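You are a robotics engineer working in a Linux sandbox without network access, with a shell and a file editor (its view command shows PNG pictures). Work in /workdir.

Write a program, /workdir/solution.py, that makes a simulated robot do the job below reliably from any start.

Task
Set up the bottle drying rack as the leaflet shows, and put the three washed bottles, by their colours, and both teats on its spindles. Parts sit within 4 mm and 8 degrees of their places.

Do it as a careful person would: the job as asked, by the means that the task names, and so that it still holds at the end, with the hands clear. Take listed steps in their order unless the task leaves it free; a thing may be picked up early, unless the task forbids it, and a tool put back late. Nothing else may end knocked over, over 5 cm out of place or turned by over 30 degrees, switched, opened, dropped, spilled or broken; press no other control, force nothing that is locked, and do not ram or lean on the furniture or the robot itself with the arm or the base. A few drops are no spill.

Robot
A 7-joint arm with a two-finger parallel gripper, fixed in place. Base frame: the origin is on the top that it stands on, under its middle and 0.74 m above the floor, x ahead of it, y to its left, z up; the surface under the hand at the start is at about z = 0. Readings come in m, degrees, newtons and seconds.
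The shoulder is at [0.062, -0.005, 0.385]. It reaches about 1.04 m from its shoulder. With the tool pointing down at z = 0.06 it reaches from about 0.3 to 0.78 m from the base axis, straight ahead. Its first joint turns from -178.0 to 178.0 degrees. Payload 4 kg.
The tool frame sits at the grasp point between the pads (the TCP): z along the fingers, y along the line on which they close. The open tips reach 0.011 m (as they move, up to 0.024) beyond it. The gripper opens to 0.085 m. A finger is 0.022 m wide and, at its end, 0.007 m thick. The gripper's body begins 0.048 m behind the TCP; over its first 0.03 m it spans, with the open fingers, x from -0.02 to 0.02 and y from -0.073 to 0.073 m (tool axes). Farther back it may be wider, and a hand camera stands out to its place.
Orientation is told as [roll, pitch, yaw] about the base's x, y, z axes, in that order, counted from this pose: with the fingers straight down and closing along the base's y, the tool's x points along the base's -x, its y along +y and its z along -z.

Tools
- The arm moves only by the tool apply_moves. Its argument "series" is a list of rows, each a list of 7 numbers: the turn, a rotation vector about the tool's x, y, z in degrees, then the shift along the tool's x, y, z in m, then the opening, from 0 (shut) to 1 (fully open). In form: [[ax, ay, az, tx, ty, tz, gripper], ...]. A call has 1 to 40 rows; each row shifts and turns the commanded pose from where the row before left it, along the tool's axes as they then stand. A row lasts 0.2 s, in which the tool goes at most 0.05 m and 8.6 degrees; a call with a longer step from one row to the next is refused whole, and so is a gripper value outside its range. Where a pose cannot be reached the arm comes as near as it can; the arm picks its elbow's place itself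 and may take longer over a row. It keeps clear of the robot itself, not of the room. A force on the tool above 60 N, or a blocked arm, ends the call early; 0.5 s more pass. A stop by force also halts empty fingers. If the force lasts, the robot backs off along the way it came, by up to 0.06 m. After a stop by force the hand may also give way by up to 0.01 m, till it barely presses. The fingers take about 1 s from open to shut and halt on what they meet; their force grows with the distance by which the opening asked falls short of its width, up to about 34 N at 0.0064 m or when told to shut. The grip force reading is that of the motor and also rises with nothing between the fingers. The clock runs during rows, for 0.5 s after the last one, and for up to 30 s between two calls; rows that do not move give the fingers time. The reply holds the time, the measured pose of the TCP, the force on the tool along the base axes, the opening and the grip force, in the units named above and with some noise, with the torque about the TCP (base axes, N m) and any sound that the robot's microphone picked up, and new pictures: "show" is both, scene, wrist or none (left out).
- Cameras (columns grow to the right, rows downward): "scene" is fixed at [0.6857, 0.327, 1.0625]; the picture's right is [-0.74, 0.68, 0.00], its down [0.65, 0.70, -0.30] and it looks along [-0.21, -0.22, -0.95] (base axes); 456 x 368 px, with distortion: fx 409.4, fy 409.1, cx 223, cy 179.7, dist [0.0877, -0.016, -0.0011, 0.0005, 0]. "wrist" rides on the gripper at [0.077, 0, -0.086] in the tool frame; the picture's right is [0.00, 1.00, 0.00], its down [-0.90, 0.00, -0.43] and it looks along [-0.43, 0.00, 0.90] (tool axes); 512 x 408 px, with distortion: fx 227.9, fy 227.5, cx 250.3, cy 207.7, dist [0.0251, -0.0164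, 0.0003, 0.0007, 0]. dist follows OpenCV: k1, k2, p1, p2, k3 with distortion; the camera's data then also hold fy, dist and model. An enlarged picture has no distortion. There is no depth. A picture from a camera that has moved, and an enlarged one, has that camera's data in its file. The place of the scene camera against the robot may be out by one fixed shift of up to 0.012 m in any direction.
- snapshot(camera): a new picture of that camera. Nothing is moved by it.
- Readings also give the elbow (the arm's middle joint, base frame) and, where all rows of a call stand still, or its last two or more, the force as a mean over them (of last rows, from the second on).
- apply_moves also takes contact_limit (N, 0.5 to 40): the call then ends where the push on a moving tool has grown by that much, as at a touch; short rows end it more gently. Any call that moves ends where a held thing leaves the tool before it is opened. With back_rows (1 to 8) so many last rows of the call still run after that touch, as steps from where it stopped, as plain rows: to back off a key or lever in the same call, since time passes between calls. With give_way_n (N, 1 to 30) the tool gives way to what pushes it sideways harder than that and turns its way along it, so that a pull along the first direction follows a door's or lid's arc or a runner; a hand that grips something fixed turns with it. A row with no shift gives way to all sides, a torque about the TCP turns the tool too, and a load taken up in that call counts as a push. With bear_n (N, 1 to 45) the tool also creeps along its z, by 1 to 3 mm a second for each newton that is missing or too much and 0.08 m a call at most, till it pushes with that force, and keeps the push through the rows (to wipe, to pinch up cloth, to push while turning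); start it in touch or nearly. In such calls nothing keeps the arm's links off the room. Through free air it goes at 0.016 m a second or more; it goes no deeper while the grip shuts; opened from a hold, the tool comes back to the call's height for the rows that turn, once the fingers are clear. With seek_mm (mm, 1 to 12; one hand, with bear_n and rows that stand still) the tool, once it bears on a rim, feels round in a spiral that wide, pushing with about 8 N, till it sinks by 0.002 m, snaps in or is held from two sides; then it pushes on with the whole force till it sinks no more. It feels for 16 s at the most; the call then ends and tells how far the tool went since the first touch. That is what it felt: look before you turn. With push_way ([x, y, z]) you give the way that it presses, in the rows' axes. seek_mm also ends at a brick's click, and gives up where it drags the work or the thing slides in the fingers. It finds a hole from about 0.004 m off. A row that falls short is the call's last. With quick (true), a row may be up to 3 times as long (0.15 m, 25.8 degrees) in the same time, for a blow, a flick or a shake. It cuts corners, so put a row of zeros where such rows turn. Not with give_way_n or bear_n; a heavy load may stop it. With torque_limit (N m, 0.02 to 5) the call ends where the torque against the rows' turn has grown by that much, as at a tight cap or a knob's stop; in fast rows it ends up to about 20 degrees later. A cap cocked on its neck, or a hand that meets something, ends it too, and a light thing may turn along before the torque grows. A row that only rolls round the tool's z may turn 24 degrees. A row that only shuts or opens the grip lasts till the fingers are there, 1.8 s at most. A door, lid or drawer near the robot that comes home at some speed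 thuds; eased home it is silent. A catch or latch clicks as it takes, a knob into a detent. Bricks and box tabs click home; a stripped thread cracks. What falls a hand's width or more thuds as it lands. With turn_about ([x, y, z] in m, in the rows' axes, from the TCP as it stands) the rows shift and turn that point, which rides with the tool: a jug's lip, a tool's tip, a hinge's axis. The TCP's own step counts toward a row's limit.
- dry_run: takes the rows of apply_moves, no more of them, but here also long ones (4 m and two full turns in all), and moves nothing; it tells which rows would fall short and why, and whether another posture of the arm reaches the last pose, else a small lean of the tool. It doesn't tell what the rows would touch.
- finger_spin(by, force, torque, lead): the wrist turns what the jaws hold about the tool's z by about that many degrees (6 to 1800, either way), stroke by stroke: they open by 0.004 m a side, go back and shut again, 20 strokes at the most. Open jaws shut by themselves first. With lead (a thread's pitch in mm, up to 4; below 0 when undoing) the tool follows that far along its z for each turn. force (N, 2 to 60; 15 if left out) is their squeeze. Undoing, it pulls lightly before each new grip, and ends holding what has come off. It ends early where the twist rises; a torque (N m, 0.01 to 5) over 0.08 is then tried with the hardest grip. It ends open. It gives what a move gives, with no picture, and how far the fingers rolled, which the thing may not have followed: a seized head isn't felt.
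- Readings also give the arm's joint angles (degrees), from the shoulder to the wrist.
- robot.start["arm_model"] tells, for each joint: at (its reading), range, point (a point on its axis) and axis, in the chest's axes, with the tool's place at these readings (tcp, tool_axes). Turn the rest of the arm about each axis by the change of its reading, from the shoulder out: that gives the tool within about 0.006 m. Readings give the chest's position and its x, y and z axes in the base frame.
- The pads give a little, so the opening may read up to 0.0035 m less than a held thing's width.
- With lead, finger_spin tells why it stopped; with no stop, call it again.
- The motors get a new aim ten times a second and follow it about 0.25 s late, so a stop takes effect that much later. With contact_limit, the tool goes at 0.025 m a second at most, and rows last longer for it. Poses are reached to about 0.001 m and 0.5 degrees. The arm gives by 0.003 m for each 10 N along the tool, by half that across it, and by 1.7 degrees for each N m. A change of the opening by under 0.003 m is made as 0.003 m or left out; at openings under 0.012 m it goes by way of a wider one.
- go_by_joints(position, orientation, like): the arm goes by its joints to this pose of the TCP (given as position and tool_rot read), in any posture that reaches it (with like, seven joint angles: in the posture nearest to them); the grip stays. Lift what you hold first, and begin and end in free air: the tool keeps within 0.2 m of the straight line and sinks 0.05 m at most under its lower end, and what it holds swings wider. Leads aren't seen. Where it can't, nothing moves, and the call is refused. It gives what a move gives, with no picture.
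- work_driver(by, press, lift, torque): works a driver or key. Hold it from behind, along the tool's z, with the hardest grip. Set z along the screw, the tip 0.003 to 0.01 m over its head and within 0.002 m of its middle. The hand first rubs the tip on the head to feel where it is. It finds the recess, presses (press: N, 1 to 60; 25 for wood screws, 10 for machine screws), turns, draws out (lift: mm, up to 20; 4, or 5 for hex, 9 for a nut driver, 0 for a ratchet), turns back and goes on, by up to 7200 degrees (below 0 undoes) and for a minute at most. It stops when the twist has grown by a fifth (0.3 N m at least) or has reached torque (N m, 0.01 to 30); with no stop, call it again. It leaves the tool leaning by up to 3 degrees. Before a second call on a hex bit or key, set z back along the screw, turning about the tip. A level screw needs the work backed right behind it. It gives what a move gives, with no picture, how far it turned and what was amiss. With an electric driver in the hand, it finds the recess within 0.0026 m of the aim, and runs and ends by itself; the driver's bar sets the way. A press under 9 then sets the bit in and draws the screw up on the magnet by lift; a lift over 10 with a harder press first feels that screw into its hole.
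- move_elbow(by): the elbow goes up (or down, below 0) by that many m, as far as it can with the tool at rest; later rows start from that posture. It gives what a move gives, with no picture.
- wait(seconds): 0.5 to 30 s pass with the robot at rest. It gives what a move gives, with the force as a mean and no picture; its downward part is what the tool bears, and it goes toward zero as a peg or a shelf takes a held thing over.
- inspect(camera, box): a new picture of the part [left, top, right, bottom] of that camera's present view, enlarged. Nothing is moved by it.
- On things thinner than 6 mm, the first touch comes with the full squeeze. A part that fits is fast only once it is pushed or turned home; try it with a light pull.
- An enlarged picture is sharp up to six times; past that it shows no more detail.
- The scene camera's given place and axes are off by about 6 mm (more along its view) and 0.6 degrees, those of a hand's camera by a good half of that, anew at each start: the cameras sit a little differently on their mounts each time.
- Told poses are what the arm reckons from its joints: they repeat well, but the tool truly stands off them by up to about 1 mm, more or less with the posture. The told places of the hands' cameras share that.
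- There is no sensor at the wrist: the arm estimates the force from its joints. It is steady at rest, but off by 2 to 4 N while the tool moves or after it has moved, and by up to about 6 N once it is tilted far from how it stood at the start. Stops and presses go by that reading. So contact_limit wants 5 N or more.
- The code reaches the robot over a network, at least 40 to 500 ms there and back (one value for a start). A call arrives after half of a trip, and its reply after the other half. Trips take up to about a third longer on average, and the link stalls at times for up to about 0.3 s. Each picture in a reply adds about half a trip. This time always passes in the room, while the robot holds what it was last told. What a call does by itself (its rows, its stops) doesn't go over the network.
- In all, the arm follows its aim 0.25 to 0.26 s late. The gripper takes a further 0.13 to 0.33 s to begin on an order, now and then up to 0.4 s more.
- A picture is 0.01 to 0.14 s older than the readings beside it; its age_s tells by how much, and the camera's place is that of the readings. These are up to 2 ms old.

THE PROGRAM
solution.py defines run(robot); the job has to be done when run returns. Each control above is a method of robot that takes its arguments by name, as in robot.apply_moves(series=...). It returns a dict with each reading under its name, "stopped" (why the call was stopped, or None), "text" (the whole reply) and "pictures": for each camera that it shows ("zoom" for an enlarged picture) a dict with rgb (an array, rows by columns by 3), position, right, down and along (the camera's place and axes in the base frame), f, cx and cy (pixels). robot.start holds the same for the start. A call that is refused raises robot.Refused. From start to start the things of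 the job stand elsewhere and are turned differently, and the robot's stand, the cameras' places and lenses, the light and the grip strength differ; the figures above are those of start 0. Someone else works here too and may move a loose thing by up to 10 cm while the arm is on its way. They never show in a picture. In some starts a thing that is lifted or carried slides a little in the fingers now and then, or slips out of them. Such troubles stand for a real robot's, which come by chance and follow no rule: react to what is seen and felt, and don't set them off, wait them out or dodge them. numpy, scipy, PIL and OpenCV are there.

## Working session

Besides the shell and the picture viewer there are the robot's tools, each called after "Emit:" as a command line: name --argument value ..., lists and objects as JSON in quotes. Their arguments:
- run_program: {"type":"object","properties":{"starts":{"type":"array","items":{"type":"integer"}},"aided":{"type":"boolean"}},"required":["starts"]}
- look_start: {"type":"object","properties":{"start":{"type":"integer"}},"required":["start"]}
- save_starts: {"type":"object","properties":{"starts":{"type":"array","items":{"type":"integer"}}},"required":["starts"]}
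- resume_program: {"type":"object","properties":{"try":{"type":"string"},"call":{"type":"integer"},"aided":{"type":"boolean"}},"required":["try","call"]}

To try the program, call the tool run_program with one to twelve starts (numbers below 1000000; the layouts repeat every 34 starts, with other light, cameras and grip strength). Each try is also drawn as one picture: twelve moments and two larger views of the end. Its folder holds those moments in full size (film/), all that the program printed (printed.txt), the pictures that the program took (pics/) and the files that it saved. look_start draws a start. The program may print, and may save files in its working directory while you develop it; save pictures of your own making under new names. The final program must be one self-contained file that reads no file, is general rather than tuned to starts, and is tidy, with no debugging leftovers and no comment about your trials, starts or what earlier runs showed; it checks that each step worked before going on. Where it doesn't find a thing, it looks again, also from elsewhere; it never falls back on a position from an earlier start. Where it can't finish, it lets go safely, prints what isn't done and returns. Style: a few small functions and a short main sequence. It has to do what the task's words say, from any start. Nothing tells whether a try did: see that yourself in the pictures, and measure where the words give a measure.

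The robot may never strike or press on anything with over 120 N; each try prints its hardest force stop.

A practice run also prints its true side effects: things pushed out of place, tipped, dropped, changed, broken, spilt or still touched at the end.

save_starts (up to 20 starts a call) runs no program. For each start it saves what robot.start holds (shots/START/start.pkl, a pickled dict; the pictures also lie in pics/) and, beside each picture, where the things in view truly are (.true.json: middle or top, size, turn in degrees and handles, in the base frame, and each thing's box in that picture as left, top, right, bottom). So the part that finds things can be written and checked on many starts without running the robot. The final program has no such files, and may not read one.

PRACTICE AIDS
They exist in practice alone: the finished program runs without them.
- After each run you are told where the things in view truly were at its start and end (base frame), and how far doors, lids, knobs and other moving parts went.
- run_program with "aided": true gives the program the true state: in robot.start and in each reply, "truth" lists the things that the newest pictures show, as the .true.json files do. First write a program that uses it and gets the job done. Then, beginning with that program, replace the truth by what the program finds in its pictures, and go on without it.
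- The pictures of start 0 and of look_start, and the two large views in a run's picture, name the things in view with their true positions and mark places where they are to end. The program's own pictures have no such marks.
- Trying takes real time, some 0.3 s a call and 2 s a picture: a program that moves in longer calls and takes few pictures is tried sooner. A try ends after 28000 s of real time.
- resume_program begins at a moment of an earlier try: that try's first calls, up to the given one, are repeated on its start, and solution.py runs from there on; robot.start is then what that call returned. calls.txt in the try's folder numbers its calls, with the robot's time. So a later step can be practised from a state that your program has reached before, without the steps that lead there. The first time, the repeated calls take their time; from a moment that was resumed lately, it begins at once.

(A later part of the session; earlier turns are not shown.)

```bash
cd /workdir; cat dev/p4.py; cat dev/hooks.py; cat dev/build.sh
```

```text
# ---------------------------------------------------------------- the job

# How far a guess may be off, along and about the axes.
STANDING = (5 * MM, 5 * MM, 2 * MM, 0.1, 0.1, 2)
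LYING_FLAT = (4 * MM, 4 * MM, 0.5 * MM, 0.1, 0.1, 2)
IN_HAND = (3 * MM, 1 * MM, 3 * MM, 0.2, 1, 0.3)
SEATED = (1.5 * MM, 1.5 * MM, 1 * MM, 1, 1, 1)
FREE = (5 * MM, 5 * MM, 5 * MM, 2, 2, 2)

TILTS = (0, 10, -10, 18, -18, 26, 34, 42)
NUDGES = [pose(turn=angle * UP)[:3, 0] * size * MM    # where to try a seat, around its measured place
          for size, angles in ((0, (0, 0, 0)), (1, (0, 180, 60, 240, 120, 300)), (2, (45, 225, 135, 315)))
          for angle in angles]
OVER_PARTS, OVER_LEAFLET = 0.15, 0.31    # heights that clear these wherever they stand


class Job:
    def __init__(self, robot):
        self.arm = Arm(robot)
        self.cameras = Cameras(robot, self.arm)
        self.todo, self.done = list(STEPS), []
        self.loose = {kind: [] for kind, _ in STEPS}
        self.leaflet = None
        self.rack = None      # the pose of the seated grate, or the one that it will have
        self.held = None      # the part in the fingers and its pose in the tool's axes
        self.source = None    # where that part was taken
        self.calibrated = False

    # ---- what stands where

    def base(self):
        return self.rack @ inv(GRATE_IN_BASE)

    def things(self, but=None):
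        """Everything known on the table as (kind, pose), except what stands at the pose but."""
        things = [(kind, where) for kind, poses in self.loose.items() for where in poses]
        things += [(kind, self.rack @ seat) for kind, seat in self.done]
        things += [(BASE, self.base())] if self.rack is not None else []
        things += [(LEAFLET, raised(self.leaflet, 0.015))] if self.leaflet is not None else []
        return [(kind, where) for kind, where in things if but is None or apart(where, but) > 5 * MM]

    def cloud(self, but=None):
        return np.vstack([STAND, *[placed(where, kind.cloud) for kind, where in self.things(but)]])

    def in_the_open(self, where, view):
        """Whether the view can show a loose part there: within reach, not in the rack, not behind the leaflet."""
        def inside(frame, *half):
            return frame is not None and (abs(placed(inv(frame), where[:3, 3])[:2]) < half).all()

        if self.leaflet is not None:
            if not clear_of([rim_of(placed(self.leaflet, LEAFLET.points), view.eye)], [where[:3, 3] - view.eye]):
                return False
        return (0.15 < norm(where[:2, 3] - SHOULDER[:2]) < 0.95
                and not inside(self.leaflet, 0.21, 0.11) and not inside(self.rack, 0.125, 0.08))

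    def note(self, view):
        """Bring the list of loose parts up to date with this view."""
        for kind, known in self.loose.items():
            left = sum(kind is other for other, _ in self.todo) - (self.held is not None and self.held[0] is kind)
            seen = [where for where in search(kind, view) if self.in_the_open(where, view)] if left else []
            known = sorted(known, key=lambda where: view.holds(where[:3, 3]))
            self.loose[kind] = distinct(seen + known, kind)[:left]

    def note_base(self, view):
        """Take the base's place from this view; tell whether it shows the base."""
        found = search(BASE, view, floor=0)
        if found:
            self.rack = found[0] @ GRATE_IN_BASE
        return bool(found)

    def look_around(self, satisfied):
        """Look with both cameras, and again with the arm elsewhere, till a view satisfies."""
        view = self.cameras.scene()
        middle = heading(view.eye - view.camera[:3, 2] * view.eye[2] / view.camera[2, 2] - SHOULDER)
        for turn in (None, -40, 40, 0, -75, 75):
            if turn is not None:
                self.travel(pose_of([middle + turn, 0.5, 0.36, 0, 0, -15]))
            for view in [view] if turn is None else [self.cameras.scene(), self.cameras.wrist()]:
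                if satisfied(view):
                    return True
        return False

    # ---- moving

    def travel(self, goal):
        cloud, hand = self.cloud(), hand_blocks(max(self.arm.opening, self.arm.width))
        load = [(hand, np.eye(4))]
        if self.held:
            kind, hold = self.held
            load.append(([block(*np.c_[kind.middle - kind.half, kind.middle + kind.half] / MM)], hold))
        least = OVER_LEAFLET if self.leaflet is None else OVER_PARTS
        if norm((goal - self.arm.aim)[:2, 3]) < 0.02 and norm(turn_of(inv(goal) @ self.arm.aim)) < 5:
            return self.arm.go(goal)

        def is_clear(tcp):
            return all(placed(tcp @ part, blocks)[..., 2].min() > least and gap(blocks, tcp @ part, cloud) > 18 * MM
                       for blocks, part in load)

        self.arm.travel(goal, is_clear)

    def lookout(self, where, roll, height=0.33, aside=0.0):
        """A pose from which the wrist camera looks down on this place."""
        facing = heading(where[:3, 3] - SHOULDER) + roll
        return hand_pose(where[:3, 3] + height * UP, facing) @ pose((0.2 * height - 0.077, aside, 0.086))

    def best_turn(self, kind, where, hold):
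        """The roomiest pose of the hand that holds the part so at this place, with its rating."""
        cloud, hand = self.cloud(but=where), hand_blocks(kind.width + kind.spare)
        cloud = cloud[norm(cloud[:, :2] - where[:2, 3], axis=1) < 0.3]
        options = [(-np.inf, None)]
        for angle in range(0, 360, 15) if kind.round else [0]:
            tcp = spun(where, angle) @ inv(hold)
            if reachable(tcp) and reachable(raised(tcp, OVER_PARTS + 0.01 - where[2, 3])):
                room = -0.012 * np.exp(-gap(hand, tcp, cloud) / (4 * MM))
                sight = gap([block((30, 80), (-20, 20), (-90, -20))], tcp, cloud)
                twist = abs(stance(tcp)[3])
                options.append((room + 0.1 * min(sight, 0.05) - 1e-5 * twist - 2e-4 * max(twist - 135, 0), tcp))
        return max(options, key=lambda option: option[0])

    def plan_hold(self, kind, where, seat):
        """The pose of the hand that is best for taking the part here and for setting it on its seat."""
        options = [(-np.inf, None)]
        for tilt, facing in product(TILTS, [0] if kind.round else [0, 180]):
            hold = inv(raised(hand_pose(kind.grip_at, facing, tilt), 0.011 * abs(np.radians(tilt))))
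            taking, grasp = self.best_turn(kind, where, hold)
            setting, _ = self.best_turn(kind, self.rack @ seat, hold)
            options.append((taking + setting - 4e-4 * abs(tilt), grasp))
        return max(options, key=lambda option: option[0])[1]

    # ---- measuring

    def look_at(self, kind, where):
        """A close view of a thing, which knows the other things that may hide it."""
        eye = (self.arm.tcp @ self.cameras.mount)[:3, 3]
        farthest = norm(where[:2, 3] - eye[:2]) if kind.round else np.inf
        others = [(other, place) for other, place in self.things() if other.round
                  and norm(place[:2, 3] - where[:2, 3]) > 0.02 and norm(place[:2, 3] - eye[:2]) < farthest]
        if self.held:
            others.append((self.held[0], self.arm.tcp @ self.held[1]))
        blockers = [placed(place, piece) for other, place in others for piece in other.body]
        return self.cameras.wrist(placed(where, kind.points), blockers)

    def measure_rack(self, kind):
        """Measure the rack's pose by the base or by the grate in it; tell whether it is there."""
        offset = GRATE_IN_BASE if kind is BASE else np.eye(4)
        guess = self.rack @ inv(offset)
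        where = match(kind, [guess], self.look_at(kind, guess), LYING_FLAT)
        if where is not None:
            self.rack = at_height(where @ offset, GRATE_IN_BASE[2, 3])
        return where is not None

    def measure_held(self):
        kind, hold = self.held
        view = self.cameras.wrist(placed(self.arm.tcp @ hold, kind.points))
        squash = np.diag([1, min(self.arm.width / kind.width, 1) if kind.soft else 1, 1, 1])
        where = match(kind, [view.tcp @ squash @ hold], view, IN_HAND, view.tcp @ squash)
        if where is None:
            raise Setback(f"the {kind.name} is not in the fingers as it was")
        self.held = kind, inv(view.tcp @ squash) @ where

    def measure_loose(self, kind, guess):
        view = self.look_at(kind, guess)
        where = match(kind, [guess] if kind.round else [guess, spun(guess, 180)], view, STANDING)
        return where if where is not None and rightly_pale(kind, where, view) else None

    def sits(self, kind, seat):
        """Whether the wrist camera, from where it is, sees the part on its seat."""
        self.measure_rack(BASE if kind is GRATE else GRATE)
        goal = self.rack @ seat
        where = match(kind, [goal], self.look_at(kind, goal), SEATED)
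        return (where is not None and norm(placed(where - goal, kind.middle)) < 4 * MM
                and lean(where) < (6 if kind.round else 2.5))

    # ---- taking stock

    def calibrate(self):
        """See the base from all sides, and correct the wrist camera's place so that the views agree."""
        sightings = []
        for roll, height, aside in ((-135, 0.31, 0.05), (-45, 0.25, -0.04), (45, 0.31, 0.05), (135, 0.25, -0.04)):
            self.travel(self.lookout(self.base(), roll, height, aside))
            wide = self.cameras.wrist()
            self.note_base(wide)
            view = self.look_at(BASE, self.base())
            where = match(BASE, [self.base()], view, FREE)
            if where is None:
                raise Setback("the base is not where it was")
            self.cameras.cast += tint_over(BASE, where, view)
            if sightings:
                self.note(wide)
            sightings.append((view.camera @ inv(self.cameras.fix), inv(view.camera) @ where))
        corners = block((-110, 110), (-65, 65), [25])

        def disagreement(x):
            fix, base = pose(x[:3] * MM, x[3:6]), pose((*x[6:8] * MM, 0), x[8] * UP) @ self.base()
            misses = [placed(camera @ fix @ seen, corners) - placed(base, corners) for camera, seen in sightings]
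            return np.r_[np.ravel(misses) / MM, x[:6] * (0.1, 0.1, 0.1, 1, 1, 1)]

        result = least_squares(disagreement, np.zeros(9))
        if np.std(result.fun) > 1.2:
            raise Setback("the views of the base disagree")
        self.cameras.fix, self.calibrated = pose(result.x[:3] * MM, result.x[3:6]), True
        self.rack = pose((*result.x[6:8] * MM, 0), result.x[8] * UP) @ self.rack

    def survey(self):
        """Find the leaflet, the base and the loose parts."""
        def fixtures_found(view):
            self.leaflet = next(iter(search(LEAFLET, view)), None) if self.leaflet is None else self.leaflet
            self.note_base(view)
            self.note(view)
            return self.leaflet is not None and self.rack is not None

        if not self.look_around(fixtures_found) and self.rack is None:
            raise Setback("the drip base is nowhere to be seen")
        self.calibrate()

    def check_rack(self):
        """Find the rack again, and take back every step whose part is not seen on its seat from any side."""
        doubtful = [step for step in self.done if not covered(step, self.done)]
        for roll in (0, 90, -90, 150):
            self.travel(self.lookout(self.base(), roll))
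            if not self.measure_rack(BASE):
                if not self.note_base(self.cameras.wrist()):
                    self.look_around(self.note_base)
                raise Setback("the rack is not where it was")
            doubtful = [step for step in doubtful if not self.sits(*step)]
            if not doubtful:
                return
        self.done = [step for step in self.done if step not in doubtful]
        self.todo = [step for step in STEPS if step not in self.done]
        raise Setback(f"the {doubtful[0].kind.name} is not on its seat")

    # ---- the steps

    def approach(self, kind, seat):
        """Find a loose part and stand over it with open fingers; return its pose and the hand's to take it."""
        for _ in range(6):
            if not self.loose[kind] and not self.look_around(lambda view: self.note(view) or self.loose[kind]):
                break
            guess = self.loose[kind][0]
            grasp = self.plan_hold(kind, guess, seat)
            if grasp is not None:
                self.travel(at_height(grasp, OVER_PARTS + 0.04))
                self.note(self.cameras.wrist())
                guess = min(self.loose[kind], key=lambda where: apart(where, guess))
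                where = self.measure_loose(kind, guess)
            self.loose[kind] = [other for other in self.loose[kind] if other is not guess]
            if grasp is not None and where is not None:
                self.loose[kind].insert(0, where)
                if (grasp := self.plan_hold(kind, where, seat)) is not None:
                    self.arm.grip(kind.width + kind.spare)
                    self.travel(at_height(grasp, top_of(kind, where) + 0.035))
                    return where, grasp
        raise Setback(f"no {kind.name} was found within reach")

    def pick(self, kind, seat):
        guess, grasp = self.approach(kind, seat)
        where = self.measure_loose(kind, guess)
        if where is None:
            raise Setback(f"the {kind.name} has been moved")
        grasp = where @ inv(guess) @ grasp
        self.arm.go(at_height(grasp, self.arm.tcp[2, 3] - 5 * MM))
        self.arm.lower_to(grasp[2, 3])
        if apart(self.arm.tcp, grasp) > 4 * MM:
            raise Setback(f"the fingers met something on the way to the {kind.name}")
        self.arm.grip(kind.width - 3 * MM if kind.soft else 0)
        if not self.arm.holds(kind.width):
            raise Setback(f"the fingers did not close on the {kind.name}")
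        hold = inv(self.arm.tcp) @ where
        hold[1, 3] -= placed(hold, kind.grip_at)[1]
        self.held, self.source = (kind, hold), where
        del self.loose[kind][0]

    def hover(self, seat, height):
        """Hold the part so high over its seat (the grate a little aside, to see past it) and measure the rack."""
        kind, hold = self.held
        goal = raised(self.rack @ seat @ inv(hold), height)
        aside = 0.035 * self.rack[:3, 1] + 0.025 * unit(goal[:3, 0] * (1, 1, 0))
        self.travel(pose(aside) @ goal if kind is GRATE else goal)
        if not self.measure_rack(BASE if kind is GRATE else GRATE):
            raise Setback("the rack is not where it was")

    def put(self, kind, seat):
        """Bring the held part over its seat and lower it; where it stops short, lift it and try a little aside."""
        _, goal = self.best_turn(kind, self.rack @ seat, self.held[1])
        if goal is None:
            raise Setback(f"the {kind.name} cannot be brought to its seat as it is held")
        seat = inv(self.rack) @ goal @ self.held[1]
        if kind is not GRATE:
            self.hover(seat, OVER_PARTS - (self.rack @ seat)[2, 3])
        for nudge in NUDGES:
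            self.hover(seat, kind.entry + 0.022)
            self.measure_held()
            goal = pose(nudge) @ self.rack @ seat @ inv(self.held[1])
            self.arm.settle(raised(goal, kind.entry + 6 * MM), self.held[1][:3, 3])
            self.arm.lower_to(goal[2, 3] - 3 * MM)
            if self.arm.tcp[2, 3] - goal[2, 3] < 4.5 * MM:
                return self.release()
        raise Setback(f"the {kind.name} does not go home")

    def release(self):
        (kind, hold), self.held = self.held, None
        self.arm.grip(kind.width + kind.spare)
        self.arm.rise_to(top_of(kind, self.arm.tcp @ hold) + 0.06)

    def mount(self, step):
        self.pick(*step)
        self.put(*step)
        self.todo.remove(step)
        self.done.append(step)
        if not self.sits(*step):
            raise Setback(f"the {step.kind.name} may not sit right")

    def put_back(self):
        kind, hold = self.held
        goal = self.source @ inv(hold)
        self.travel(raised(goal, 0.03))
        self.arm.lower_to(goal[2, 3] - 3 * MM)
        self.loose[kind].insert(0, self.source)
        self.release()

    def recover(self):
        """Get clear with empty fingers; a part that is still held goes back to where it was taken."""
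        if self.held and self.arm.holds(self.held[0].width):
            self.put_back()
        self.held = None
        self.arm.grip(max(self.arm.opening, self.arm.width + 14 * MM))
        self.arm.rise_to(OVER_PARTS + 0.03)


def run(robot):
    job = Job(robot)
    for attempt in range(6):
        try:
            if attempt:
                job.recover()
            if job.calibrated:
                job.check_rack()
            else:
                job.survey()
            while job.todo:
                job.mount(job.todo[0])
            job.check_rack()
            return print("The rack is set up, with the bottles and teats on it.")
        except (Setback, robot.Refused) as setback:
            print(f"Setback: {setback}")
    print("Not done:", ", ".join(kind.name for kind, _ in job.todo))


# ======== DEV HOOKS
import pickle, time, traceback, sys, base64, re
np.set_printoptions(precision=1, suppress=True, linewidth=200)
KEY={BASE:'drip base',GRATE:'rack grate',TALL:'tall',SHORT:'short',TEAT:'teat',PINK:'pink',BLUE:'blue',YELLOW:'yellow',LEAFLET:'leaflet'}
BYNAME={k.name:k for k in KEY}
_print=print; _F=open('dev.txt','w')
def print(*a):
    s=' '.join(map(str,a)); _F.write(s+'\n'); _F.flush()
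    if not s.startswith(('  [','==','calib')): _print(f"[{ST['n']}]",s)
LOG=[]; ST=dict(truth=[],t=0,n=0,pic=None)
def _truth_err(kind,W):
    T=[t for t in ST['truth'] if KEY.get(kind,'rack grate') in t['name']]
    if not T: return ''
    mid=kind.middle+((0,-.01,0) if kind is BASE else 0); c=placed(W,mid)
    t=min(T,key=lambda t:norm(c-t['centre'])); e=(c-t['centre'])*1e3
    return f"err {e} lean {lean(W):.1f}/{t['tilt']}"+('' if kind.round else f" yaw {wrap(heading(W[:3,0])-t['yaw']):.1f}")
class Proxy:
    def __init__(s,r):
        s._r=r; s.start=r.start; s.Refused=r.Refused
        if 'wrist' not in (s.start.get('pictures') or {}): s.start=r.snapshot(camera='wrist') | {k:v for k,v in r.start.items() if k not in('pictures',)}
    def __getattr__(s,name):
        f=getattr(s._r,name)
        def g(**k):
            r=f(**k); ST['n']+=1; ST['t']=r.get('time',ST['t'])
            if r.get('pictures'):
                ST['pic']=list(r['pictures'].values())[0]; t=r.get('truth') or []; ST['truth']=t['things'] if isinstance(t,dict) else t
            if r.get('stopped') and 'by as much as was asked' not in r['stopped']: print(f"t={ST['t']} STOP",r['stopped'][:120],np.array(r['position'])*1e3)
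            if name=='apply_moves':
                snd=[l for l in r['text'].split('\n') if 'sound' in l or 'heard' in l]
                if snd: print(f"  [{ST['n']}] t={ST['t']}",snd)
                ST['last']=r
            return r
        return g
_fit=fit
def fit(*a,**k):
    r=_fit(*a,**k); ST['fit']=r; return r
_match=match
def match(kind,guesses,v,slack,*a,**k):
    r=_match(kind,guesses,v,slack,*a,**k); W,s=ST['fit']; guess=guesses[0]
    who=sys._getframe(1).f_code.co_name
    print(f"  [{ST['n']}] {who:13s} {kind.name:13s} sup {s:.2f} moved {(W-guess)[:3,3]*1e3} {_truth_err(kind,W)}")
    if who=='measure_held':
        T=[t for t in ST['truth'] if KEY[kind] in t['name']]; c=placed(guess,kind.middle)
        if T:
            t=min(T,key=lambda t:norm(c-t['centre'])); d=(t['centre']-c)@v.tcp[:3,:3]*1e3
            if norm(d)>4.5 or abs(t['tilt']-lean(guess))>2.5: print('slide',kind.name,d,'tilt',t['tilt'],'fit',_truth_err(kind,W),'%.2f'%s)
    LOG.append(dict(n=ST['n'],who=who,kind=kind.name,guess=guess,W=W,sup=s,pic=ST['pic'],camera=v.camera,tcp=getattr(v,'tcp',None),blocked=v.blocked,cast=ST['job'].cameras.cast.copy(),truth=ST['truth'],slack=slack))
    return r
_settle=Arm.settle
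def settle(self,goal,point):
    n=ST['n']; _settle(self,goal,point); print(f"  [{ST['n']}] settle {ST['n']-n} miss(tool) {placed(self.tcp-goal,point)@goal[:3,:3]*1e3}"); ST['settled']=True
Arm.settle=settle
_lower=Arm.lower_to
def lower_to(self,h):
    _lower(self,h); L=ST['last']; left=(self.tcp[2,3]-h)*1e3
    print(f"  [{ST['n']}] lower left {left:.1f} F {L['contact_force']} stop {bool(L['stopped'])} stance {stance(self.tcp)*(1,1e3,1e3,1,1,1)} j7 {self.roll}")
    if left>7 and ST['job'].held: ST.setdefault('jams',[]).append(f"{ST['job'].held[0].name.split()[0]}{left-3:.0f}@{ST['n']}")
Arm.lower_to=lower_to
_grip=Arm.grip
def grip(self,o):
    r=_grip(self,o)
    if o<self.width+.0005: print(f"  [{ST['n']}] grip {self.width*1e3:.1f} {ST['last']['gripper_force']}")
    return r
Arm.grip=grip
def _dump(j):
    d=dict(n=ST['n'],done=[[i for i,s in enumerate(STEPS) if s is t][0] for t in j.done],loose={k.name:v for k,v in j.loose.items()},leaflet=j.leaflet,rack=j.rack,
           held=j.held and (j.held[0].name,j.held[1]),fix=j.cameras.fix,cast=j.cameras.cast,opening=j.arm.opening,source=j.source)
    ST.setdefault('states',{})[ST['n']]=d
def _load(j,d):
    j.done=[STEPS[i] for i in d['done']]; j.todo=[s for i,s in enumerate(STEPS) if i not in d['done']]; j.loose={BYNAME[k]:v for k,v in d['loose'].items()}
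    j.leaflet=d['leaflet']; j.rack=d['rack']; j.held=d['held'] and (BYNAME[d['held'][0]],d['held'][1]); j.cameras.fix=d['fix']; j.cameras.cast=d['cast']; j.arm.opening=d['opening']; ST['n']=d['n']; j.source=d['source']
_init=Job.__init__
def init(self,robot): _init(self,robot); ST['job']=self
Job.__init__=init
_mount=Job.mount
def mount(self,*a):
    _dump(self); print(f"== {self.todo[0].kind.name} t={ST['t']} call {ST['n']}"); return _mount(self,*a)
Job.mount=mount
_recover=Job.recover
def recover(self,*a):
    _dump(self); return _recover(self,*a)
Job.recover=recover
_survey=Job.survey
def survey(self):
    if 'RESUME' not in globals(): return _survey(self)
    _load(self,pickle.loads(base64.b64decode(RESUME))); self.calibrated=True
    if RESUME_RECOVER: raise Setback('resumed')
Job.survey=survey
_ls=least_squares
def least_squares(f,x):
    r=_ls(f,x); print('calib',r.x.round(2).tolist(),'std %.2f'%np.std(r.fun)); return r
_run=run
def run(robot):
    try: _run(Proxy(robot))
    except Exception: print(traceback.format_exc()[-400:])
    finally:
        pickle.dump(LOG,open('log.pkl','wb')); pickle.dump(ST.get('states'),open('states.pkl','wb')); print('end t',ST['t'],'done',len(ST['job'].done),'jams',*ST.get('jams',[]))
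#!/bin/bash
cd /workdir; cat dev/p1.py dev/p2.py dev/p3.py dev/p4.py > solution.py
[ "$1" = dev ] && cat dev/hooks.py >> solution.py
python3 -c "import ast;ast.parse(open('solution.py').read())" && wc -l solution.py
```

```bash
cd /workdir; cat dev/lay.py; cat dev/vm.py dev/vw.py dev/resume.py dev/ed.py; ls; ls runs | tail -12; ls runs/023_start1; ls shots | head -50 | tr '\n' ' '
```

```text
import json,glob,numpy as np,pickle
for s in range(34):
    T={}
    for f in sorted(glob.glob(f'shots/{s}/pics/*.true.json')):
        for t in json.load(open(f))['things']:
            k=(t['name'],tuple(t['centre'])); T[k]=t
    T=list(T.values())
    b=[t for t in T if 'base' in t['name']]
    g=[t for t in T if 'rack grate' in t['name']]
    st=pickle.load(open(f'shots/{s}/start.pkl','rb'))
    out=f"{s:2d} hand {np.round(st['position'],2)} "
    if b: out+=f"base {b[0]['centre'][:2]} {b[0]['yaw']:.0f} "
    if g: out+=f"grate {g[0]['centre'][:2]} {g[0]['yaw']:.0f} "
    for n in ('tall','short','teat','bottle '):
        out+=n+' '+','.join('%.2f'%np.hypot(t['centre'][0]-.06,t['centre'][1]) for t in T if (n in t['name']+' ' and 'tray' not in t['name'] and 'leaflet' not in t['name']))+' '
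    print(out)
# vm.py run.start:n ...   [m]
exec(open('/workdir/dev/vw.py').read().replace("sys.argv[0].endswith('vw.py')","False"))
ims=[]; maps='m' in sys.argv
for a in sys.argv[1:]:
    if ':' not in a: continue
    r,ns=a.split(':'); L=load(r)
    for n in ns.split(','):
        for e in [e for e in L if str(e['n'])==n][:1]:
            v=VV(e); k=KINDS[e['kind']]; im=draw(v,[(k,e['W'])],scale=2); cv2.putText(im,f"{r}:{e['n']} {e['who']} {e['sup']:.2f}",(10,40),0,1.2,(0,255,255),2); ims.append(im)
            if maps: ims.append((v.likeness(k.colour)*255).astype('u1'))
c=2 if len(ims)<3 else 3 if len(ims) in(3,5,6) and not maps else 4
tiles(ims[:12],c,size={2:(560,448),3:(460,368),4:(380,304)}[c])
exec(open('/workdir/dev/dbg.py').read())
import glob
KINDS={k.name:k for k in (BASE,GRATE,TALL,SHORT,TEAT,PINK,BLUE,YELLOW,LEAFLET)}
def folder(run):
    a,_,b=str(run).partition('.'); return glob.glob(f'/workdir/runs/{int(a):03d}_'+(f'start{b}' if b else '*'))[0]
def load(run): return pickle.load(open(folder(run)+'/log.pkl','rb'))
def VV(e):
    v=View(e['pic'],e['camera'],e['cast']); v.blocked=e['blocked']; v.tcp=e['tcp']; return v
if __name__=='__main__' and len(sys.argv)>2 and sys.argv[0].endswith('vw.py'):
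    L=load(sys.argv[1]); sel=sys.argv[2:]; ims=[]; maps='m' in sel
    for e in L:
        if str(e['n']) in sel or e['who'] in sel:
            v=VV(e); k=KINDS[e['kind']]; im=draw(v,[(k,e['W'])],scale=2); cv2.putText(im,f"{e['n']} {e['who']} {e['sup']:.2f}",(10,40),0,1.2,(0,255,255),2); ims.append(im)
            if maps: ims.append((v.likeness(k.colour)*255).astype('u1'))
    c=2 if len(ims)<3 else 3 if len(ims)<7 else 4
    tiles(ims[:12],c,size={2:(640,512),3:(512,410),4:(420,336)}[c])
def pic_of(run,name):
    f=glob.glob(folder(run)+f'/pics/{name}*.png')[0]; d=json.load(open(f[:-4]+'.json')); d['rgb']=cv2.imread(f)[...,::-1]; return d
# usage: resume.py RUN.START CALL [r]  -> appends the saved state to solution.py (after build.sh dev)
import sys,pickle,base64,glob
a,_,b=sys.argv[1].partition('.'); f=glob.glob(f'/workdir/runs/{int(a):03d}_'+(f'start{b}' if b else '*'))[0]
S=pickle.load(open(f+'/states.pkl','rb')); n=int(sys.argv[2])
if n not in S: print('states at',list(S)); sys.exit()
open('/workdir/solution.py','a').write(f"RESUME={base64.b64encode(pickle.dumps(S[n]))!r}\nRESUME_RECOVER={len(sys.argv)>3}\n")
def sub(f,a,b):
    f='/workdir/dev/'+f+'.py'; s=open(f).read(); assert s.count(a)==1,(f,s.count(a),a); open(f,'w').write(s.replace(a,b))
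def between(f,a,b,new):
    f='/workdir/dev/'+f+'.py'; s=open(f).read(); i=s.index(a); j=s.index(b,i) if b else len(s); open(f,'w').write(s[:i]+new+s[j:])
dev
kin0.py
pics
runs
sheet.py
shots
solution.py
start0
v
021_start24
021_start7
022_start24
022_start7
023_start1
023_start11
023_start2
023_start24
023_start5
023_start6
023_start8
023_start9
calls.txt
dev.txt
film
film.png
log.pkl
pics
printed.txt
solution.py
states.pkl
0 1 10 11 12 13 14 15 16 17 18 19 2 20 21 22 23 24 25 26 27 28 29 3 30 31 32 33 4 40 41 5 500 58 6 7 77 8 9 92 
```

View /workdir/start0/pics/000_scene.png

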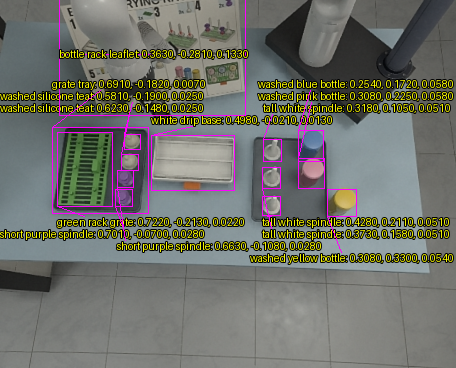

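```bash
cd /workdir; python3 dev/lay.py; grep -n "short\|settle\|lower" runs/023_start1/dev.txt | sed -n 1,200p | awk 'NR>30' | cut -c1-170 | tail -60
```

```text
 0 hand [ 0.54 -0.09  0.31] base [0.498, -0.021] 134 grate [0.722, -0.213] -135 tall 0.42,0.35,0.28 short 0.64,0.61 teat 0.58,0.55 bottle  0.33,0.26,0.41 
 1 hand [ 0.37 -0.39  0.27] base [0.41, -0.266] 8 grate [0.089, -0.31] 90 tall 0.67,0.66,0.60 short 0.42,0.37 teat 0.32,0.27 bottle  0.79,0.71,0.75 
 2 hand [0.41 0.11 0.27] base [0.497, -0.014] 143 grate [0.722, -0.213] -135 tall 0.41,0.33,0.27 short 0.64,0.61 teat 0.58,0.55 bottle  0.31,0.24,0.42 
 3 hand [ 0.54 -0.1   0.31] base [0.448, -0.356] -2 grate [0.139, -0.36] 90 tall 0.72,0.68,0.64 short 0.49,0.44 teat 0.39,0.34 bottle  0.88,0.72,0.80 
 4 hand [ 0.25 -0.39  0.34] base [0.407, -0.258] 0 grate [0.089, -0.26] 90 tall 0.62,0.58,0.56 short 0.38,0.33 teat 0.28,0.23 bottle  0.81,0.64,0.70 
 5 hand [ 0.2 -0.5  0.3] base [0.442, -0.249] 0 grate [0.139, -0.26] 90 tall 0.67,0.66,0.63 short 0.40,0.35 teat 0.31,0.26 bottle  0.83,0.71,0.75 
 6 hand [0.49 0.08 0.35] base [0.46, 0.36] 180 grate [0.761, 0.36] -90 tall 0.48,0.41,0.35 short 0.74,0.70 teat 0.67,0.65 bottle  0.38,0.31,0.48 
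 7 hand [ 0.2  -0.5   0.29] base [0.39, -0.213] -5 grate [0.089, -0.26] 90 tall 0.62,0.62,0.56 short 0.38,0.33 teat 0.28,0.23 bottle  0.80,0.64,0.70 
 8 hand [ 0.54 -0.09  0.34] base [0.442, -0.303] 4 grate [0.139, -0.31] 90 tall 0.69,0.67,0.63 short 0.44,0.39 teat 0.35,0.30 bottle  0.74,0.73,0.85 
 9 hand [ 0.11 -0.53  0.24] base [0.392, -0.277] 5 grate [0.089, -0.31] 90 tall 0.68,0.63,0.59 short 0.42,0.37 teat 0.32,0.27 bottle  0.71,0.67,0.75 
10 hand [-0.04  0.5   0.31] base [0.292, 0.398] 95 grate [0.31, 0.089] 180 tall 0.70,0.66,0.63 short 0.39,0.35 teat 0.31,0.26 bottle  0.74,0.72,0.78 
11 hand [ 0.51 -0.19  0.3 ] base [0.494, -0.013] 129 grate [0.722, -0.213] -135 tall 0.41,0.34,0.27 short 0.64,0.61 teat 0.58,0.55 bottle  0.32,0.27,0.37 
12 hand [0.44 0.18 0.28] base [0.497, 0.006] 134 grate [0.722, -0.213] -135 tall 0.41,0.34,0.25 short 0.64,0.61 teat 0.58,0.55 bottle  0.32,0.32,0.40 
13 hand [ 0.5  -0.16  0.3 ] base [0.495, -0.082] 135 grate [0.722, -0.283] -135 tall 0.39,0.32,0.26 short 0.66,0.63 teat 0.60,0.58 bottle  0.28,0.20,0.31 
14 hand [ 0.17 -0.46  0.35] base [0.443, -0.229] 7 grate [0.139, -0.26] 90 tall 0.67,0.63,0.60 short 0.40,0.35 teat 0.31,0.26 bottle  0.81,0.69,0.81 
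15 hand [ 0.52 -0.23  0.29] base [0.339, -0.255] 11 grate [0.039, -0.31] 90 tall 0.64,0.59,0.55 short 0.41,0.35 teat 0.30,0.25 bottle  0.76,0.63,0.71 
16 hand [0.56 0.05 0.29] base [0.332, -0.246] 3 grate [0.039, -0.26] 90 tall 0.58,0.54,0.51 short 0.36,0.31 teat 0.25,0.20 bottle  0.75,0.57,0.66 
17 hand [0.54 0.09 0.35] base [0.421, 0.078] -46 grate [0.282, -0.156] 135 tall 0.64,0.60,0.57 short 0.39,0.34 teat 0.29,0.25 bottle  0.69,0.65,0.83 
18 hand [0.51 0.1  0.34] base [0.44, -0.26] 0 grate [0.139, -0.26] 90 tall 0.67,0.63,0.60 short 0.40,0.35 teat 0.31,0.26 bottle  0.80,0.69,0.75 
19 hand [ 0.52 -0.14  0.26] base [0.435, -0.221] -2 grate [0.139, -0.26] 90 tall 0.67,0.68,0.61 short 0.40,0.35 teat 0.31,0.26 bottle  0.83,0.69,0.82 
20 hand [0.52 0.29 0.26] base [0.49, -0.075] 131 grate [0.722, -0.283] -135 tall 0.39,0.31,0.26 short 0.66,0.63 teat 0.60,0.58 bottle  0.33,0.21,0.35 
21 hand [ 0.46 -0.29  0.35] base [0.509, 0.0] 135 grate [0.722, -0.213] -135 tall 0.41,0.34,0.27 short 0.64,0.61 teat 0.58,0.55 bottle  0.29,0.24,0.44 
22 hand [ 0.4  -0.28  0.33] base [0.393, -0.25] 6 grate [0.089, -0.26] 90 tall 0.62,0.65,0.61 short 0.38,0.33 teat 0.28,0.23 bottle  0.79,0.76,0.70 
23 hand [ 0.51 -0.21  0.28] base [0.44, -0.233] 10 grate [0.139, -0.26] 90 tall 0.67,0.69,0.61 short 0.40,0.35 teat 0.31,0.26 bottle  0.80,0.69,0.75 
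24 hand [0.5  0.22 0.26] base [0.49, -0.188] 1 grate [0.189, -0.21] 90 tall 0.69,0.66,0.64 short 0.38,0.34 teat 0.31,0.28 bottle  0.87,0.73,0.77 
25 hand [0.56 0.02 0.28] base [0.44, -0.26] 0 grate [0.139, -0.26] 90 tall 0.67,0.63,0.67 short 0.40,0.35 teat 0.31,0.26 bottle  0.72,0.79,0.84 
26 hand [ 0.4  -0.32  0.25] base [0.442, -0.333] 3 grate [0.139, -0.36] 90 tall 0.72,0.73,0.64 short 0.49,0.44 teat 0.39,0.34 bottle  0.84,0.71,0.80 
27 hand [ 0.48 -0.28  0.35] base [0.332, -0.337] 1 grate [0.039, -0.36] 90 tall 0.64,0.60,0.55 short 0.46,0.40 teat 0.35,0.29 bottle  0.74,0.64,0.72 
28 hand [ 0.52 -0.17  0.3 ] base [0.44, -0.26] 0 grate [0.139, -0.26] 90 tall 0.67,0.63,0.60 short 0.40,0.35 teat 0.31,0.26 bottle  0.72,0.80,0.86 
29 hand [ 0.41 -0.23  0.25] base [0.403, -0.273] -3 grate [0.089, -0.31] 90 tall 0.65,0.62,0.61 short 0.42,0.37 teat 0.32,0.27 bottle  0.69,0.75,0.81 
30 hand [0.5  0.3  0.25] base [0.483, 0.015] 45 grate [0.282, -0.227] 135 tall 0.63,0.59,0.55 short 0.42,0.37 teat 0.31,0.26 bottle  0.67,0.76,0.81 
31 hand [ 0.39 -0.32  0.33] base [0.493, -0.088] 140 grate [0.722, -0.283] -135 tall 0.37,0.31,0.25 short 0.66,0.63 teat 0.60,0.58 bottle  0.27,0.20,0.32 
32 hand [ 0.49 -0.24  0.35] base [0.343, -0.352] 1 grate [0.039, -0.36] 90 tall 0.64,0.61,0.55 short 0.46,0.40 teat 0.35,0.29 bottle  0.74,0.61,0.84 
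33 hand [ 0.53 -0.04  0.29] base [0.488, -0.174] -1 grate [0.189, -0.21] 90 tall 0.69,0.66,0.64 short 0.38,0.34 teat 0.31,0.28 bottle  0.86,0.73,0.77 
90:  [149] measure_held  short spindle sup 0.98 moved [-0.3  0.3 -0.1] err [-0.1 -0.9 -0.6] lean 0.6/1
91:  [152] settle 3 miss(tool) [-0.2  0.1 -0.1]
92:  [153] lower left 13.1 F [-1.1, -1.2, -1.9] stop True stance [-34.6 504.3  74.1 -17.5  -0.1  -0.2] j7 -32.8
94:  [156] measure_held  short spindle sup 0.99 moved [-0.6  0.7 -0.4] err [-0.5 -0.5 -1.2] lean 0.5/2
95:  [160] settle 4 miss(tool) [-0.1 -0.4 -0.2]
96:  [161] lower left 12.1 F [-0.6, 0.9, -0.5] stop True stance [-34.6 504.6  73.5 -17.4  -0.4  -0.7] j7 -32.9
98:  [164] measure_held  short spindle sup 0.95 moved [-1.1  1.2 -0.8] err [-1.1  0.1 -1.5] lean 0.5/4
99:slide short spindle [-0.8 -0.7 -0.7] tilt 4 fit err [-1.1  0.1 -1.5] lean 0.5/4 0.95
100:  [168] settle 4 miss(tool) [ 0.2 -0.3 -0.1]
101:  [169] lower left 12.3 F [-1.1, -0.9, -0.3] stop True stance [-34.6 506.6  74.5 -17.9  -0.4  -0.7] j7 -32.7
103:  [172] measure_held  short spindle sup 0.94 moved [-0.4  0.5 -0.4] err [-1.   1.1 -2.6] lean 0.6/5
104:slide short spindle [ 0.9 -0.  -2.2] tilt 5 fit err [-1.   1.1 -2.6] lean 0.6/5 0.94
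105:  [173] settle 1 miss(tool) [ 0.4  0.3 -0.3]
106:  [174] lower left 10.2 F [-1.1, 0.3, -1.6] stop True stance [-34.7 505.5  72.9 -17.8  -0.   -0.6] j7 -31.8
108:  [177] measure_held  short spindle sup 0.94 moved [-0.2  0.3 -0.1] err [-2.1  0.8 -1.6] lean 0.8/5
109:slide short spindle [ 1.6 -1.2 -1.5] tilt 5 fit err [-2.1  0.8 -1.6] lean 0.8/5 0.94
110:  [180] settle 3 miss(tool) [0.3 0.1 0.2]
111:  [181] lower left 10.7 F [-1.4, -0.1, -1.0] stop True stance [-34.7 507.   73.5 -18.3  -0.2  -0.7] j7 -31.8
113:  [184] measure_held  short spindle sup 0.89 moved [-1.   1.1 -0.9] err [-2.6  1.3 -3.1] lean 0.4/7
114:slide short spindle [ 1.1 -1.2 -2.2] tilt 7 fit err [-2.6  1.3 -3.1] lean 0.4/7 0.89
115:  [186] settle 2 miss(tool) [-0.1  0.4 -0.7]
116:  [187] lower left 11.0 F [-1.7, -0.9, -0.2] stop True stance [-35.  508.5  74.7 -17.5   0.2  -0.9] j7 -30.5
118:  [190] measure_held  short spindle sup 0.87 moved [-1.2  1.5 -1.1] err [-2.7  2.5 -4.8] lean 0.4/10
119:slide short spindle [ 1.8 -0.6 -3.7] tilt 10 fit err [-2.7  2.5 -4.8] lean 0.4/10 0.87
120:  [192] settle 2 miss(tool) [ 0.2 -0.2  0.5]
121:  [193] lower left 8.0 F [0.2, -1.2, -1.6] stop True stance [-34.8 509.9  72.8 -18.2   0.2  -0.9] j7 -30.5
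123:  [196] measure_held  short spindle sup 0.84 moved [-1.8  2.2 -1.7] err [-4.7  4.  -6.2] lean 0.6/13
124:slide short spindle [ 3.4 -1.1 -4.5] tilt 13 fit err [-4.7  4.  -6.2] lean 0.6/13 0.84
125:  [199] settle 3 miss(tool) [0.4 0.2 0.6]
126:  [200] lower left 7.3 F [-1.4, -1.1, 1.0] stop True stance [-35.1 513.9  73.9 -17.4  -0.1  -1.5] j7 -30.0
129:  [204] sits          short spindle sup 0.53 moved [  5.7 -10.3   1.5] err [ 0.8 -3.6 -3.6] lean 1.2/26
130:Setback: the short spindle may not sit right
142:  [218] sits          short spindle sup 0.97 moved [-0.5 -0.2  0.7] err [ 0.6 -1.5  0.8] lean 0.3/0
144:  [220] sits          short spindle sup 0.70 moved [  7.9 -11.7   0.2] err [ 2.9 -5.6 -4.9] lean 0.5/26
147:  [224] sits          short spindle sup 0.36 moved [  7.2 -11.8   0.1] err [ 2.3 -4.3 -4.9] lean 0.4/26
150:  [228] sits          short spindle sup 0.32 moved [  7.8 -10.5  -0.1] err [ 2.3 -4.5 -5.2] lean 1.1/26
153:  [232] sits          short spindle sup 0.37 moved [  8.  -12.3  -0. ] err [ 2.9 -4.9 -5.1] lean 0.3/26
154:Setback: the short spindle is not on its seat
166:  [245] sits          short spindle sup 0.97 moved [-0.3 -0.3  0.7] err [ 0.7 -1.4  0.7] lean 0.3/0
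167:== short spindle t=355.4 call 245
168:Setback: no short spindle was found within reach
179:  [274] sits          short spindle sup 0.98 moved [-0.4 -0.1  0.6] err [ 0.6 -1.6  0.6] lean 0.3/0
180:== short spindle t=402.2 call 274
181:Setback: no short spindle was found within reach
192:  [303] sits          short spindle sup 0.97 moved [-0.4 -0.1  0.8] err [ 0.5 -1.4  0.8] lean 0.2/0
193:== short spindle t=446.7 call 303
194:Setback: no short spindle was found within reach
205:  [332] sits          short spindle sup 0.97 moved [-0.4 -0.1  0.6] err [ 0.7 -1.6  0.5] lean 0.2/0
206:== short spindle t=491.4 call 332
207:Setback: no short spindle was found within reach
208:Not done: short spindle, pink bottle, blue bottle, yellow bottle, teat, teat
209:end t 530.2 done 5 jams short10@116 short10@146 short10@153 short9@161 short9@169 short7@174 short8@181 short8@187 short5@193 short4@200
```

```bash
cd /workdir; tail -qn1 runs/022*/dev.txt runs/023*/dev.txt; grep -h "slide\|STOP" runs/022*/dev.txt runs/023*/dev.txt | grep -v "short spindle \[" | cut -c1-200; head -30 runs/023_start6/dev.txt | cut -c1-160; cat dev/dbg.py dev/refit.py
```

```text
end t 282.7 done 3 jams
end t 411.2 done 11 jams
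end t 530.2 done 5 jams short10@116 short10@146 short10@153 short9@161 short9@169 short7@174 short8@181 short8@187 short5@193 short4@200
end t 410.0 done 11 jams tall9@73
end t 423.4 done 11 jams tall5@95
end t 418.1 done 11 jams short9@139 short9@144 pink92@172 pink28@179 pink84@184 pink18@192
end t 438.2 done 10 jams
end t 76.5 done 0 jams
end t 558.3 done 8 jams
end t 562.1 done 10 jams
slide blue bottle [ 4.4 -1.2 -2.4] tilt 0 fit err [-1.1 -0.4 -0.7] lean 0.6/0 0.63
slide pink bottle [-1.8  1.3 12. ] tilt 10 fit err [-3.   5.6  4.5] lean 0.7/10 0.76
slide pink bottle [-1.6  0.6 10.2] tilt 11 fit err [-2.3  5.1  6.2] lean 0.5/11 0.70
slide pink bottle [0.2 0.3 8.5] tilt 10 fit err [-4.2  6.5 -2.5] lean 1.0/10 1.00
slide pink bottle [ 7.1 -0.1  1.7] tilt 8 fit err [-3.6  5.3 -2. ] lean 0.3/8 0.98
slide pink bottle [ 6.1 -0.2  0.8] tilt 5 fit err [-3.1  4.4 -2.1] lean 0.5/5 0.98
slide teat [1.2 0.9 7.1] tilt 0 fit err [ 0.  -0.6  3.5] lean 1.3/0 0.95
t=498.3 STOP stopped in row 3: the held thing left the tool; the commanded pose is now the measured one [ 204.2 -287.2  117.8]
  [5] calibrate     drip base     sup 1.00 moved [-0.9  0.2  0.9] err [-1.5  0.   0.5] lean 0.6/0 yaw -0.0
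  [8] calibrate     drip base     sup 1.00 moved [ 1.2 -1.1  1.4] err [0.6 1.  0.9] lean 0.4/0 yaw -0.1
  [11] calibrate     drip base     sup 1.00 moved [-0.   0.3  1. ] err [-0.8  2.4  0.4] lean 0.4/0 yaw -0.1
  [14] calibrate     drip base     sup 1.00 moved [0.6 1.2 1.3] err [-2.4  1.1  0.8] lean 0.3/0 yaw -0.1
calib [1.41, 2.04, 1.94, 0.28, -0.28, -0.18, 1.71, 1.51, -0.03] std 0.19
== grate t=29.6 call 14
Setback: no grate was found within reach
  [23] measure_rack  drip base     sup 1.00 moved [ 0.1 -0.   0.3] err [-0.9  1.1 -0.2] lean 0.0/0 yaw -0.0
== grate t=43.6 call 23
Setback: no grate was found within reach
  [32] measure_rack  drip base     sup 1.00 moved [-0.1 -0.1  0.2] err [-1.   1.  -0.3] lean 0.1/0 yaw -0.0
== grate t=51.9 call 32
Setback: no grate was found within reach
  [41] measure_rack  drip base     sup 1.00 moved [0.1 0.  0.2] err [-1.   1.  -0.3] lean 0.1/0 yaw -0.0
== grate t=60.0 call 41
Setback: no grate was found within reach
  [50] measure_rack  drip base     sup 1.00 moved [-0.1 -0.   0.2] err [-1.   1.  -0.3] lean 0.1/0 yaw -0.0
== grate t=68.3 call 50
Setback: no grate was found within reach
  [59] measure_rack  drip base     sup 1.00 moved [0.1 0.  0.2] err [-0.9  1.  -0.3] lean 0.1/0 yaw -0.0
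== grate t=76.5 call 59
Setback: no grate was found within reach
Not done: grate, tall spindle, tall spindle, tall spindle, short spindle, short spindle, pink bottle, blue bottle, yellow bottle, teat, teat
end t 76.5 done 0 jams
DEBUG=False
import pickle,json,sys,time,os
os.environ['OMP_NUM_THREADS']='1';os.environ['OPENBLAS_NUM_THREADS']='1'
for _f in ('p1','p2','p3','p4'):
    if os.path.exists(f'/workdir/dev/{_f}.py'): exec(compile(open(f'/workdir/dev/{_f}.py').read(),_f,'exec'))
np.set_printoptions(precision=4,suppress=True,linewidth=200)
def draw(view,items,blockers=(),scale=1):
    im=np.clip(view.rgb[...,::-1]*1.2,0,255).astype('u1').copy()
    if scale!=1: im=cv2.resize(im,None,fx=scale,fy=scale,interpolation=cv2.INTER_CUBIC)
    for kind,where in items:
        P,N,sh=outline(kind.pieces,where,view,100*max(3,len(kind.pieces)))
        for q,s in zip((view.pixels(P)+.5)*scale-.5,sh):
            x,y=np.round(q).astype(int)
            if 0<=x<im.shape[1] and 0<=y<im.shape[0]: im[y:y+1+(scale>1.5),x:x+1+(scale>1.5)]=(0,0,255) if s else (255,128,0)
    return im
def tiles(ims,cols,out='/workdir/v/s.png',size=None):
    size=size or ims[0].shape[1::-1]; ims=[cv2.resize(m if m.ndim==3 else cv2.cvtColor(m,8),size,interpolation=cv2.INTER_AREA) for m in ims]
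    while len(ims)%cols: ims.append(ims[0]*0)
    cv2.imwrite(out,np.vstack([np.hstack(ims[r:r+cols]) for r in range(0,len(ims),cols)]))
exec(open('/workdir/dev/vw.py').read())
L=load(sys.argv[1])
for e in L:
    if e['who'] in sys.argv[2:]:
        k=KINDS[e['kind']]; v=VV(e); w=k.width-.006
        if e['who']=='measure_held': v.blocked=v.blocked+[rim_of(placed(v.tcp,p),v.eye) for p in hand_blocks(w)[:2]]
        fr=v.tcp if e['who']=='measure_held' else None; sl=IN_HAND if fr is not None else e['slack']
        W,s=fit(k,e['guess'],v,sl,fr); W,s=fit(k,W,v,sl,fr,reach=.002); H=inv(v.tcp)@W
        print(e['n'],k.name,'%.2f'%s,'grip pt',(placed(H,k.grip_at)*1e3).round(1),'axis',np.degrees(H[:2,2]).round(1),'lean %.1f'%lean(W))
```

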